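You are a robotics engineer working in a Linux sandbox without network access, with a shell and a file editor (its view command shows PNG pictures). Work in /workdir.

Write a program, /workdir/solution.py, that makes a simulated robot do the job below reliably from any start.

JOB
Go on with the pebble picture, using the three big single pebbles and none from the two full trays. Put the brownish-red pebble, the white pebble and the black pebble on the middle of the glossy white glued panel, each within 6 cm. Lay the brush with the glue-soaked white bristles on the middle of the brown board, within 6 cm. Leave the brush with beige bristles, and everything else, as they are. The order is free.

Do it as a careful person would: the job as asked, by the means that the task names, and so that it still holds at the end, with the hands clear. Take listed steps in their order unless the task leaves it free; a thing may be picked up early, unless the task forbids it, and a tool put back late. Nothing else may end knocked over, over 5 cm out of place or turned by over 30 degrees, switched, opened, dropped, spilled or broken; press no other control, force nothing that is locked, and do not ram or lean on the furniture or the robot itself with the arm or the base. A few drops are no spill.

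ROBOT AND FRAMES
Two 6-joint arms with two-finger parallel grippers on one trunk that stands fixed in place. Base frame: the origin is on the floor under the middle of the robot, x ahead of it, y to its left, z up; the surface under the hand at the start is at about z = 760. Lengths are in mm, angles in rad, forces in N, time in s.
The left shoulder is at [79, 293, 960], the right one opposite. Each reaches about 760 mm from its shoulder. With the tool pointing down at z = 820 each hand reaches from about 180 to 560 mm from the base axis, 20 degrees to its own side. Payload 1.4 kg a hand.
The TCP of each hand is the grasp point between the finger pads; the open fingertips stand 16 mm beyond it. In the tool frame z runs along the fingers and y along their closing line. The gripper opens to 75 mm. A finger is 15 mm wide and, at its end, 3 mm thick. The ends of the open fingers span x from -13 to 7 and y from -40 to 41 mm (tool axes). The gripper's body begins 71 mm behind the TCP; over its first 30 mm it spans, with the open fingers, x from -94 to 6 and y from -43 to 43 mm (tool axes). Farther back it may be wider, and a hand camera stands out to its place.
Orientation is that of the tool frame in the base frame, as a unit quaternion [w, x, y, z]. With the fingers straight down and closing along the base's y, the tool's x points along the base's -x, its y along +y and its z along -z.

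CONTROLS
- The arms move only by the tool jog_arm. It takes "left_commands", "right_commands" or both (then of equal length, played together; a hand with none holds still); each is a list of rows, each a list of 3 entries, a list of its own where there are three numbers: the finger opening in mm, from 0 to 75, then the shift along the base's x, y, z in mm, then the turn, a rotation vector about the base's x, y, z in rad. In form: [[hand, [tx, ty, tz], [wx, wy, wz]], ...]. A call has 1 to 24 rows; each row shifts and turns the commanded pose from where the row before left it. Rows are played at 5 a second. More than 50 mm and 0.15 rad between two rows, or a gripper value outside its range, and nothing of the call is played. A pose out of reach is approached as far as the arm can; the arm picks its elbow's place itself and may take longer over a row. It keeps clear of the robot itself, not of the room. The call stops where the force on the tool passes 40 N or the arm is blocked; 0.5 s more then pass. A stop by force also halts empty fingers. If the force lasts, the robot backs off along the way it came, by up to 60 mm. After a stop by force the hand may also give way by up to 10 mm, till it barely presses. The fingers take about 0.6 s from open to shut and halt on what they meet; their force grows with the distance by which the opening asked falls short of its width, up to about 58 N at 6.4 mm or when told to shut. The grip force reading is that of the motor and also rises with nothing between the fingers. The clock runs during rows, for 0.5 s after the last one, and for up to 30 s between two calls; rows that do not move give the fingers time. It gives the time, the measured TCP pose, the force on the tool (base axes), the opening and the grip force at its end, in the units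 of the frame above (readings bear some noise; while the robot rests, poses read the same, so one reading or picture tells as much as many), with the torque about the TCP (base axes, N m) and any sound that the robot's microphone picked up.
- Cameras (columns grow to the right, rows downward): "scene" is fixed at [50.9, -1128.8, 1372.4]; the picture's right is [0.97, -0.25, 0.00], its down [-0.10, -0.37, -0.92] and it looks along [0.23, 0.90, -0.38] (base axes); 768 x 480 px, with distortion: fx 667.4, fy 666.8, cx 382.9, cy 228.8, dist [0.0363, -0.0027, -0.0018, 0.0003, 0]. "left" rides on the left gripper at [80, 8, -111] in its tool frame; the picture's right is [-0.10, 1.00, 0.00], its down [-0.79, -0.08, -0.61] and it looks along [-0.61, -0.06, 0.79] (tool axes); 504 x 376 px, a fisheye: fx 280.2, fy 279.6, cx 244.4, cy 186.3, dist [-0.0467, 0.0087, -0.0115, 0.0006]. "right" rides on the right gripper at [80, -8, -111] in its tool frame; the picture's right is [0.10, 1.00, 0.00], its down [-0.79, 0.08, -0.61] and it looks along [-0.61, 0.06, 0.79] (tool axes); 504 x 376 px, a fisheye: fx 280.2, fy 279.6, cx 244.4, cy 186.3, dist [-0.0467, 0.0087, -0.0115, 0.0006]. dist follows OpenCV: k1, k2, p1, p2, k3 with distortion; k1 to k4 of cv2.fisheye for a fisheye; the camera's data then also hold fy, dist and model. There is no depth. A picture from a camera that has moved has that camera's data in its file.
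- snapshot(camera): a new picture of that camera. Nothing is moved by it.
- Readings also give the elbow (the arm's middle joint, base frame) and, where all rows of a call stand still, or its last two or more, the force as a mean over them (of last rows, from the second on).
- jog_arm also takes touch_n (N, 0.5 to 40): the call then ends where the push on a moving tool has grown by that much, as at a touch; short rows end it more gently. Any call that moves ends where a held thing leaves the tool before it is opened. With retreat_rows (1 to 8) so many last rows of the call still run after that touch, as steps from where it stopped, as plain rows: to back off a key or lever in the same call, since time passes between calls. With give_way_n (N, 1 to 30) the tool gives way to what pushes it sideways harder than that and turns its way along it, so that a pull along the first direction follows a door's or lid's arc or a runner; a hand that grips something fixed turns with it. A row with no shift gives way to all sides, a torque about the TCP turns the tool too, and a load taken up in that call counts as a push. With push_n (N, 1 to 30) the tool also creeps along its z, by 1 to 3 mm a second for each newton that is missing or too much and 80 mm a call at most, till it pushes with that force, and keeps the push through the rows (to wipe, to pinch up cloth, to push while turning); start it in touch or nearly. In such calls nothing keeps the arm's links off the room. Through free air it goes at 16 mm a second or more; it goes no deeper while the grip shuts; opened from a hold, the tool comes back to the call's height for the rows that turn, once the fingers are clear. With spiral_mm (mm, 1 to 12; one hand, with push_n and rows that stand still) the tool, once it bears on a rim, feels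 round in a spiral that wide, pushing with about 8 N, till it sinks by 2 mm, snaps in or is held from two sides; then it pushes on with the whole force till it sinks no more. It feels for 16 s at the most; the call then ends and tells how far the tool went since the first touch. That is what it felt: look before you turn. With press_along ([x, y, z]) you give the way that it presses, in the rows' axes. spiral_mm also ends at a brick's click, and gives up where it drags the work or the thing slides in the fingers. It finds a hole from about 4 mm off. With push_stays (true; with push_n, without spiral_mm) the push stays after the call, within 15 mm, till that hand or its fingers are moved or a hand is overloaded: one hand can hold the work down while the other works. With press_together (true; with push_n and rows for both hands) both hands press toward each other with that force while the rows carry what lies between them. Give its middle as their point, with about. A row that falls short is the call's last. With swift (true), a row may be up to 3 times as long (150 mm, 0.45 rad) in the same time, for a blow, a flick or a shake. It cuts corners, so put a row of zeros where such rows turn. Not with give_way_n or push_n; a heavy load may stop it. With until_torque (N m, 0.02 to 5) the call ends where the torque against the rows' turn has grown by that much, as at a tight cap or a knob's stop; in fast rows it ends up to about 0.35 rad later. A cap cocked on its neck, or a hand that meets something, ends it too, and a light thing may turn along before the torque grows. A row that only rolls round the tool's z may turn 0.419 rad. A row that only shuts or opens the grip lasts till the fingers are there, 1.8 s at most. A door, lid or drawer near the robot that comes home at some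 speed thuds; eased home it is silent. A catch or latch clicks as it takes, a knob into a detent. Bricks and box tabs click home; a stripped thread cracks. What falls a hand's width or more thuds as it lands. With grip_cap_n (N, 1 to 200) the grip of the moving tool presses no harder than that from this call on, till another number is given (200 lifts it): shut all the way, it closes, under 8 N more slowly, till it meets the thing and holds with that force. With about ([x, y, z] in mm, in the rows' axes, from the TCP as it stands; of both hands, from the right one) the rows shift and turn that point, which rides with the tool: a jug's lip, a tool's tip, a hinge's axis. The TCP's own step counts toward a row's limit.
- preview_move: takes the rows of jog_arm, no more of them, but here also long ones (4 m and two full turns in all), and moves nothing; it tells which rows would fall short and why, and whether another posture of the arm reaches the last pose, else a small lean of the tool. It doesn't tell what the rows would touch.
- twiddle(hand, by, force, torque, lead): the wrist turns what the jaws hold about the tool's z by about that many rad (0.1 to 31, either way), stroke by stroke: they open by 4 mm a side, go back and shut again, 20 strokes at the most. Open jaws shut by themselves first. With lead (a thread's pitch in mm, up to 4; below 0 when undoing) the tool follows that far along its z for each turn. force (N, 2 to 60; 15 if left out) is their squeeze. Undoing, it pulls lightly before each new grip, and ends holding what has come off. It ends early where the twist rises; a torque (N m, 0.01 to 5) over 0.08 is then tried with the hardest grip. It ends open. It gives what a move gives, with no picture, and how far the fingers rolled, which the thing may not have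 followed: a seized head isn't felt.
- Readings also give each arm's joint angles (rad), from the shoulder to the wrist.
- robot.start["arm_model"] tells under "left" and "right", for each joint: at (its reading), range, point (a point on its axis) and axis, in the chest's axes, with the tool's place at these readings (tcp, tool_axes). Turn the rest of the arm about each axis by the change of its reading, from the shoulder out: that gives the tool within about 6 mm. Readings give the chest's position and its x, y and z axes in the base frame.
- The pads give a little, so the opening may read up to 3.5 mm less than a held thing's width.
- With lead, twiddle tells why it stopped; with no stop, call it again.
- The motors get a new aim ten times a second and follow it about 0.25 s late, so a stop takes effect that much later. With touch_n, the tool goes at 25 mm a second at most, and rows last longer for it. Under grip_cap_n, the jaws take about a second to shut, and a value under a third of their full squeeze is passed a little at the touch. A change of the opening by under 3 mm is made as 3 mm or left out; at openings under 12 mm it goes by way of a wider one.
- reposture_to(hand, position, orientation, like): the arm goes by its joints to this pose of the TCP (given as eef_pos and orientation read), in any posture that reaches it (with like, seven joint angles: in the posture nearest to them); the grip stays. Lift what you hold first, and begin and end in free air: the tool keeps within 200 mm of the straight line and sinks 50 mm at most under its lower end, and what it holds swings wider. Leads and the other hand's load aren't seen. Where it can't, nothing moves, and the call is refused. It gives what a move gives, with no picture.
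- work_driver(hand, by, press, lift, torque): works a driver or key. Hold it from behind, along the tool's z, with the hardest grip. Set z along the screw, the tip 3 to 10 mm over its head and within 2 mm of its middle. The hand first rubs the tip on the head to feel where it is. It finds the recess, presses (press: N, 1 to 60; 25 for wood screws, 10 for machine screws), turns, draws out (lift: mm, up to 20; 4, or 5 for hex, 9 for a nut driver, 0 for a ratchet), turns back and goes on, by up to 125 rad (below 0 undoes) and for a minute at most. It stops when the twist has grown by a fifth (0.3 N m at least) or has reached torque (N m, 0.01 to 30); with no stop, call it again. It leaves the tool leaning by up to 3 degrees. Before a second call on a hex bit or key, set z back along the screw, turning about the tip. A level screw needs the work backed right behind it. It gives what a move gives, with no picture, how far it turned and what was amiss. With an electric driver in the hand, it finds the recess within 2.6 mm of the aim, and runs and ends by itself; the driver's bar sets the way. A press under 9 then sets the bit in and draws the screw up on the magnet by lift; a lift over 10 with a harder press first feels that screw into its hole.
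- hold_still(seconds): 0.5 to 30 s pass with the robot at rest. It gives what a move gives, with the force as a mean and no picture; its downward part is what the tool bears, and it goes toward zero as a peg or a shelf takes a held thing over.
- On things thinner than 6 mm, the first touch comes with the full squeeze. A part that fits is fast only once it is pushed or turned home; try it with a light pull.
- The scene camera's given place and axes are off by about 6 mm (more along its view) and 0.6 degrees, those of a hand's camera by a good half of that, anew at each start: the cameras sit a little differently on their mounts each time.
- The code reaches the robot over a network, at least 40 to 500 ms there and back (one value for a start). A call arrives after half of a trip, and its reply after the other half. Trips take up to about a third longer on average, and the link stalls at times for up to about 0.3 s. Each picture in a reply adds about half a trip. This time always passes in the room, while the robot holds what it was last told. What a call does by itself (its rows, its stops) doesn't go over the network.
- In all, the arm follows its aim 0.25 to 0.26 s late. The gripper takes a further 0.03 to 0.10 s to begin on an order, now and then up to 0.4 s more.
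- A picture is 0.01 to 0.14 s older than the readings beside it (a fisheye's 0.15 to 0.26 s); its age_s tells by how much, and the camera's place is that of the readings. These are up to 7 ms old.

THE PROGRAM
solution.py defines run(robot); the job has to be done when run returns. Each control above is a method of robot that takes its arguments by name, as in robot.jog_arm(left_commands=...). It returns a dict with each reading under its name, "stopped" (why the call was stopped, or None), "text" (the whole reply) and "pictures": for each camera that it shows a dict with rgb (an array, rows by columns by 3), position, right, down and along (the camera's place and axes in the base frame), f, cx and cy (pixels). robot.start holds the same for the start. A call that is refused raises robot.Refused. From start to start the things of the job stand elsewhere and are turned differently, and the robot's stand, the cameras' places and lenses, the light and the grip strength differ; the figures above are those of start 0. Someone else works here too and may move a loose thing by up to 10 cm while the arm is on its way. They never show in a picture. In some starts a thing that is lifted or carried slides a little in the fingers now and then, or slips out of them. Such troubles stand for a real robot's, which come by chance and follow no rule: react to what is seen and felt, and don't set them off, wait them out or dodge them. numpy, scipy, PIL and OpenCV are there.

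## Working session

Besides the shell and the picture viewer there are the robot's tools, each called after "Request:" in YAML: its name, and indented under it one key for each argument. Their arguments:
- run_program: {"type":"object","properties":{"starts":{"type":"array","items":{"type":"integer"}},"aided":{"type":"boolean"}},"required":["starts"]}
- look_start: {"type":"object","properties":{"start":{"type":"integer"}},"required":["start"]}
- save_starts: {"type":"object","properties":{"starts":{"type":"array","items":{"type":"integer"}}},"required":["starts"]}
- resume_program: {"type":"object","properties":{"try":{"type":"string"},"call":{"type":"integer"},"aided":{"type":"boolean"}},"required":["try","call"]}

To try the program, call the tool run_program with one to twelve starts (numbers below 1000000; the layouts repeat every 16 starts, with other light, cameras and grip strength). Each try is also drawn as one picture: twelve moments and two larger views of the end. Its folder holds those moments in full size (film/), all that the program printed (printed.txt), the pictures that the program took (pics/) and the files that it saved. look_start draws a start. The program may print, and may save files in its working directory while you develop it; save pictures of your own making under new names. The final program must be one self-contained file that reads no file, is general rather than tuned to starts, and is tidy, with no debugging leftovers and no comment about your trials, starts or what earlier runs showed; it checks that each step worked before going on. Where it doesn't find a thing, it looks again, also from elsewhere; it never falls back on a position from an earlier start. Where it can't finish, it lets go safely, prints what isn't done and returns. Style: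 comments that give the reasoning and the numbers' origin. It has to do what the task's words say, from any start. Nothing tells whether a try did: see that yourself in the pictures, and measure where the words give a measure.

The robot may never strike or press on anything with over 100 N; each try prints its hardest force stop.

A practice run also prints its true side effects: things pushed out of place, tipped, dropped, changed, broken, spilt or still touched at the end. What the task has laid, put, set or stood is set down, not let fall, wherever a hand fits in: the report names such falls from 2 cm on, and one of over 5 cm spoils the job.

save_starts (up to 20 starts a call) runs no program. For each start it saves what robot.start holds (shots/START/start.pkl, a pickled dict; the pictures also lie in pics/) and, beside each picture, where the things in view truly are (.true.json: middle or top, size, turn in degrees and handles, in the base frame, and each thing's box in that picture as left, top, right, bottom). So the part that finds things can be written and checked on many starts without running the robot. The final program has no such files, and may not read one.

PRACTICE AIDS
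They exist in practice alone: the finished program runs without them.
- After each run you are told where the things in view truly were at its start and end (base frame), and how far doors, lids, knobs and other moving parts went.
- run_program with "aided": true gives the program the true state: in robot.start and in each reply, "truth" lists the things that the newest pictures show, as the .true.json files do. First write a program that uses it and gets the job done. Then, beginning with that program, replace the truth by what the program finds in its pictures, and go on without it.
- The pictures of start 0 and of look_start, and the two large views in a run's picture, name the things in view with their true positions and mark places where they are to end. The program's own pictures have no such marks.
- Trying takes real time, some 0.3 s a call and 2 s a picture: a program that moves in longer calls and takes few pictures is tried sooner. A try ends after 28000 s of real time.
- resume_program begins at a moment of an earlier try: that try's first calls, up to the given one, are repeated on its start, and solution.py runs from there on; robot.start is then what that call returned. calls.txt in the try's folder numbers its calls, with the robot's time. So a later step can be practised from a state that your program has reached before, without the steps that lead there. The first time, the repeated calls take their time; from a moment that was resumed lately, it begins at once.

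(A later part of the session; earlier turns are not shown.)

View /tmp/broken.png

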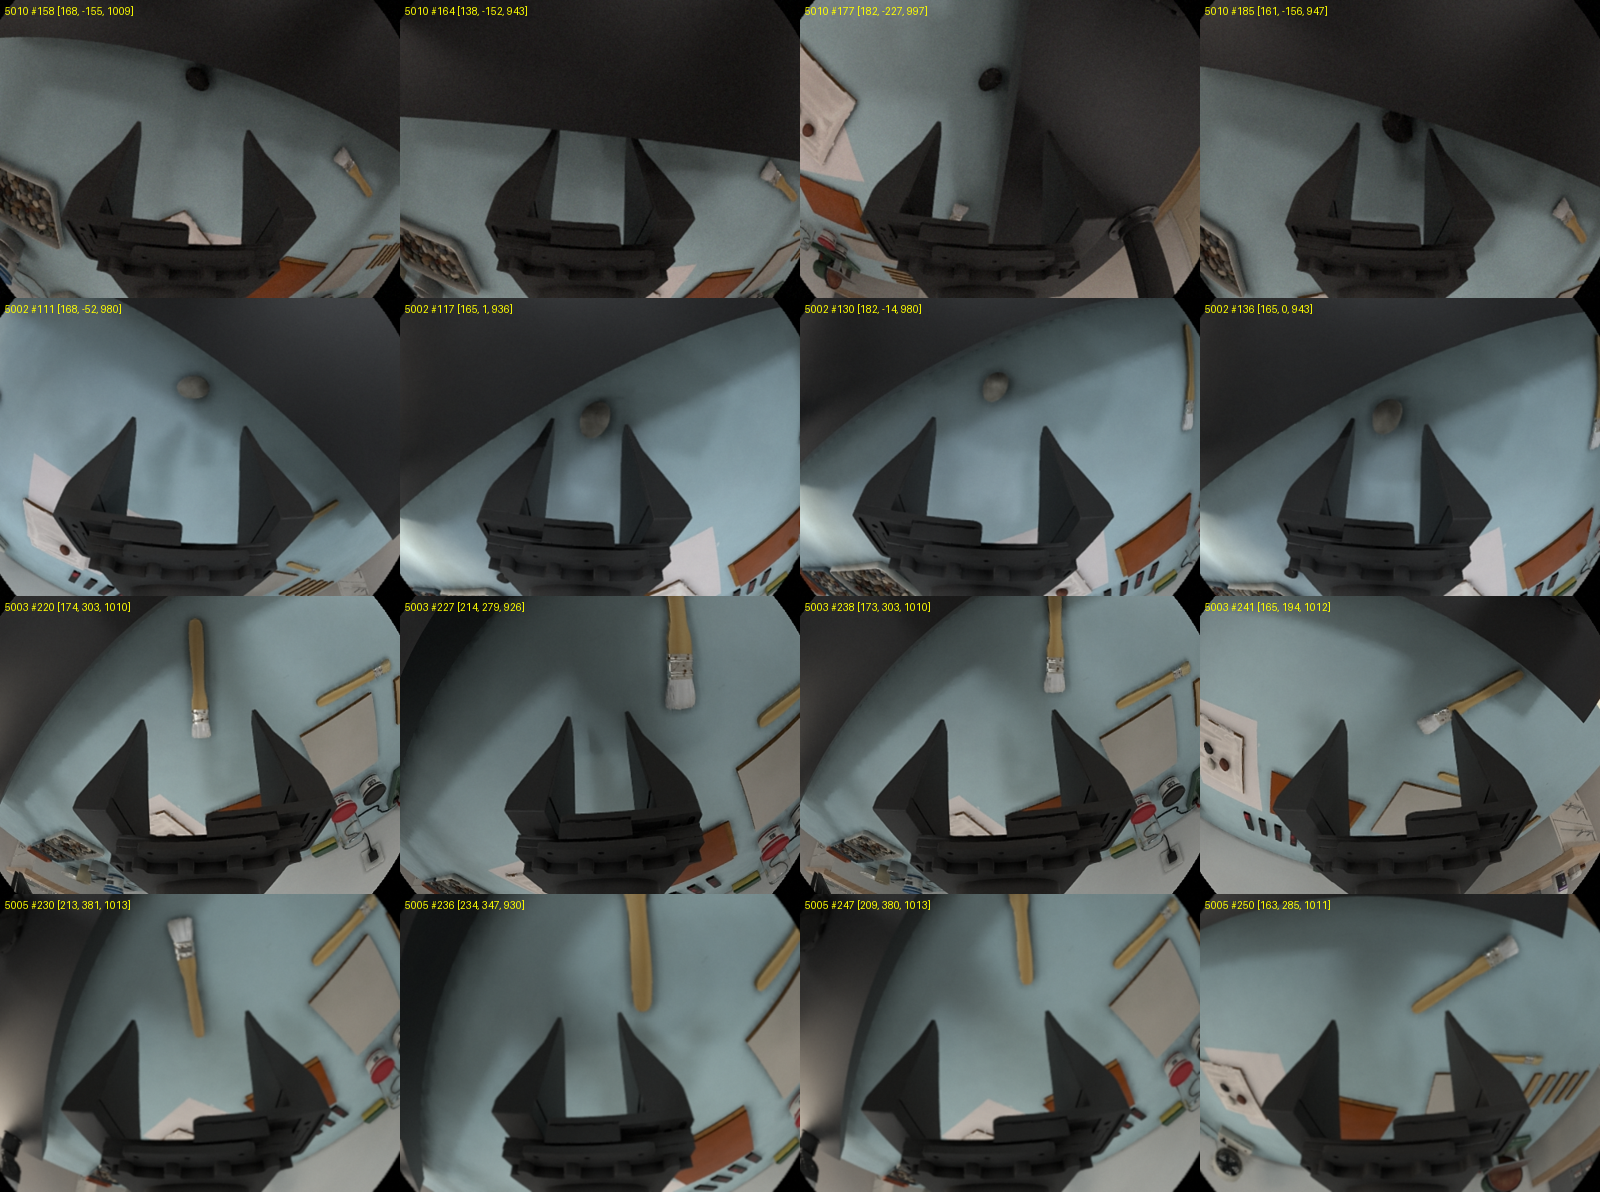

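```bash
cd /workdir; grep -nE "open\(|imread|imwrite|pickle|truth|np\.(load|save)|print\(|TODO|DEBUG" solution.py; python3 -m py_compile solution.py && echo compiles; cmp solution.py runs/045_start5007/solution.py && echo "identical to the tested file"
```

```text
1393:            print(f"Not done: the {shape.name} was not seen on the middle of the {goal.name}.")
compiles
identical to the tested file
```

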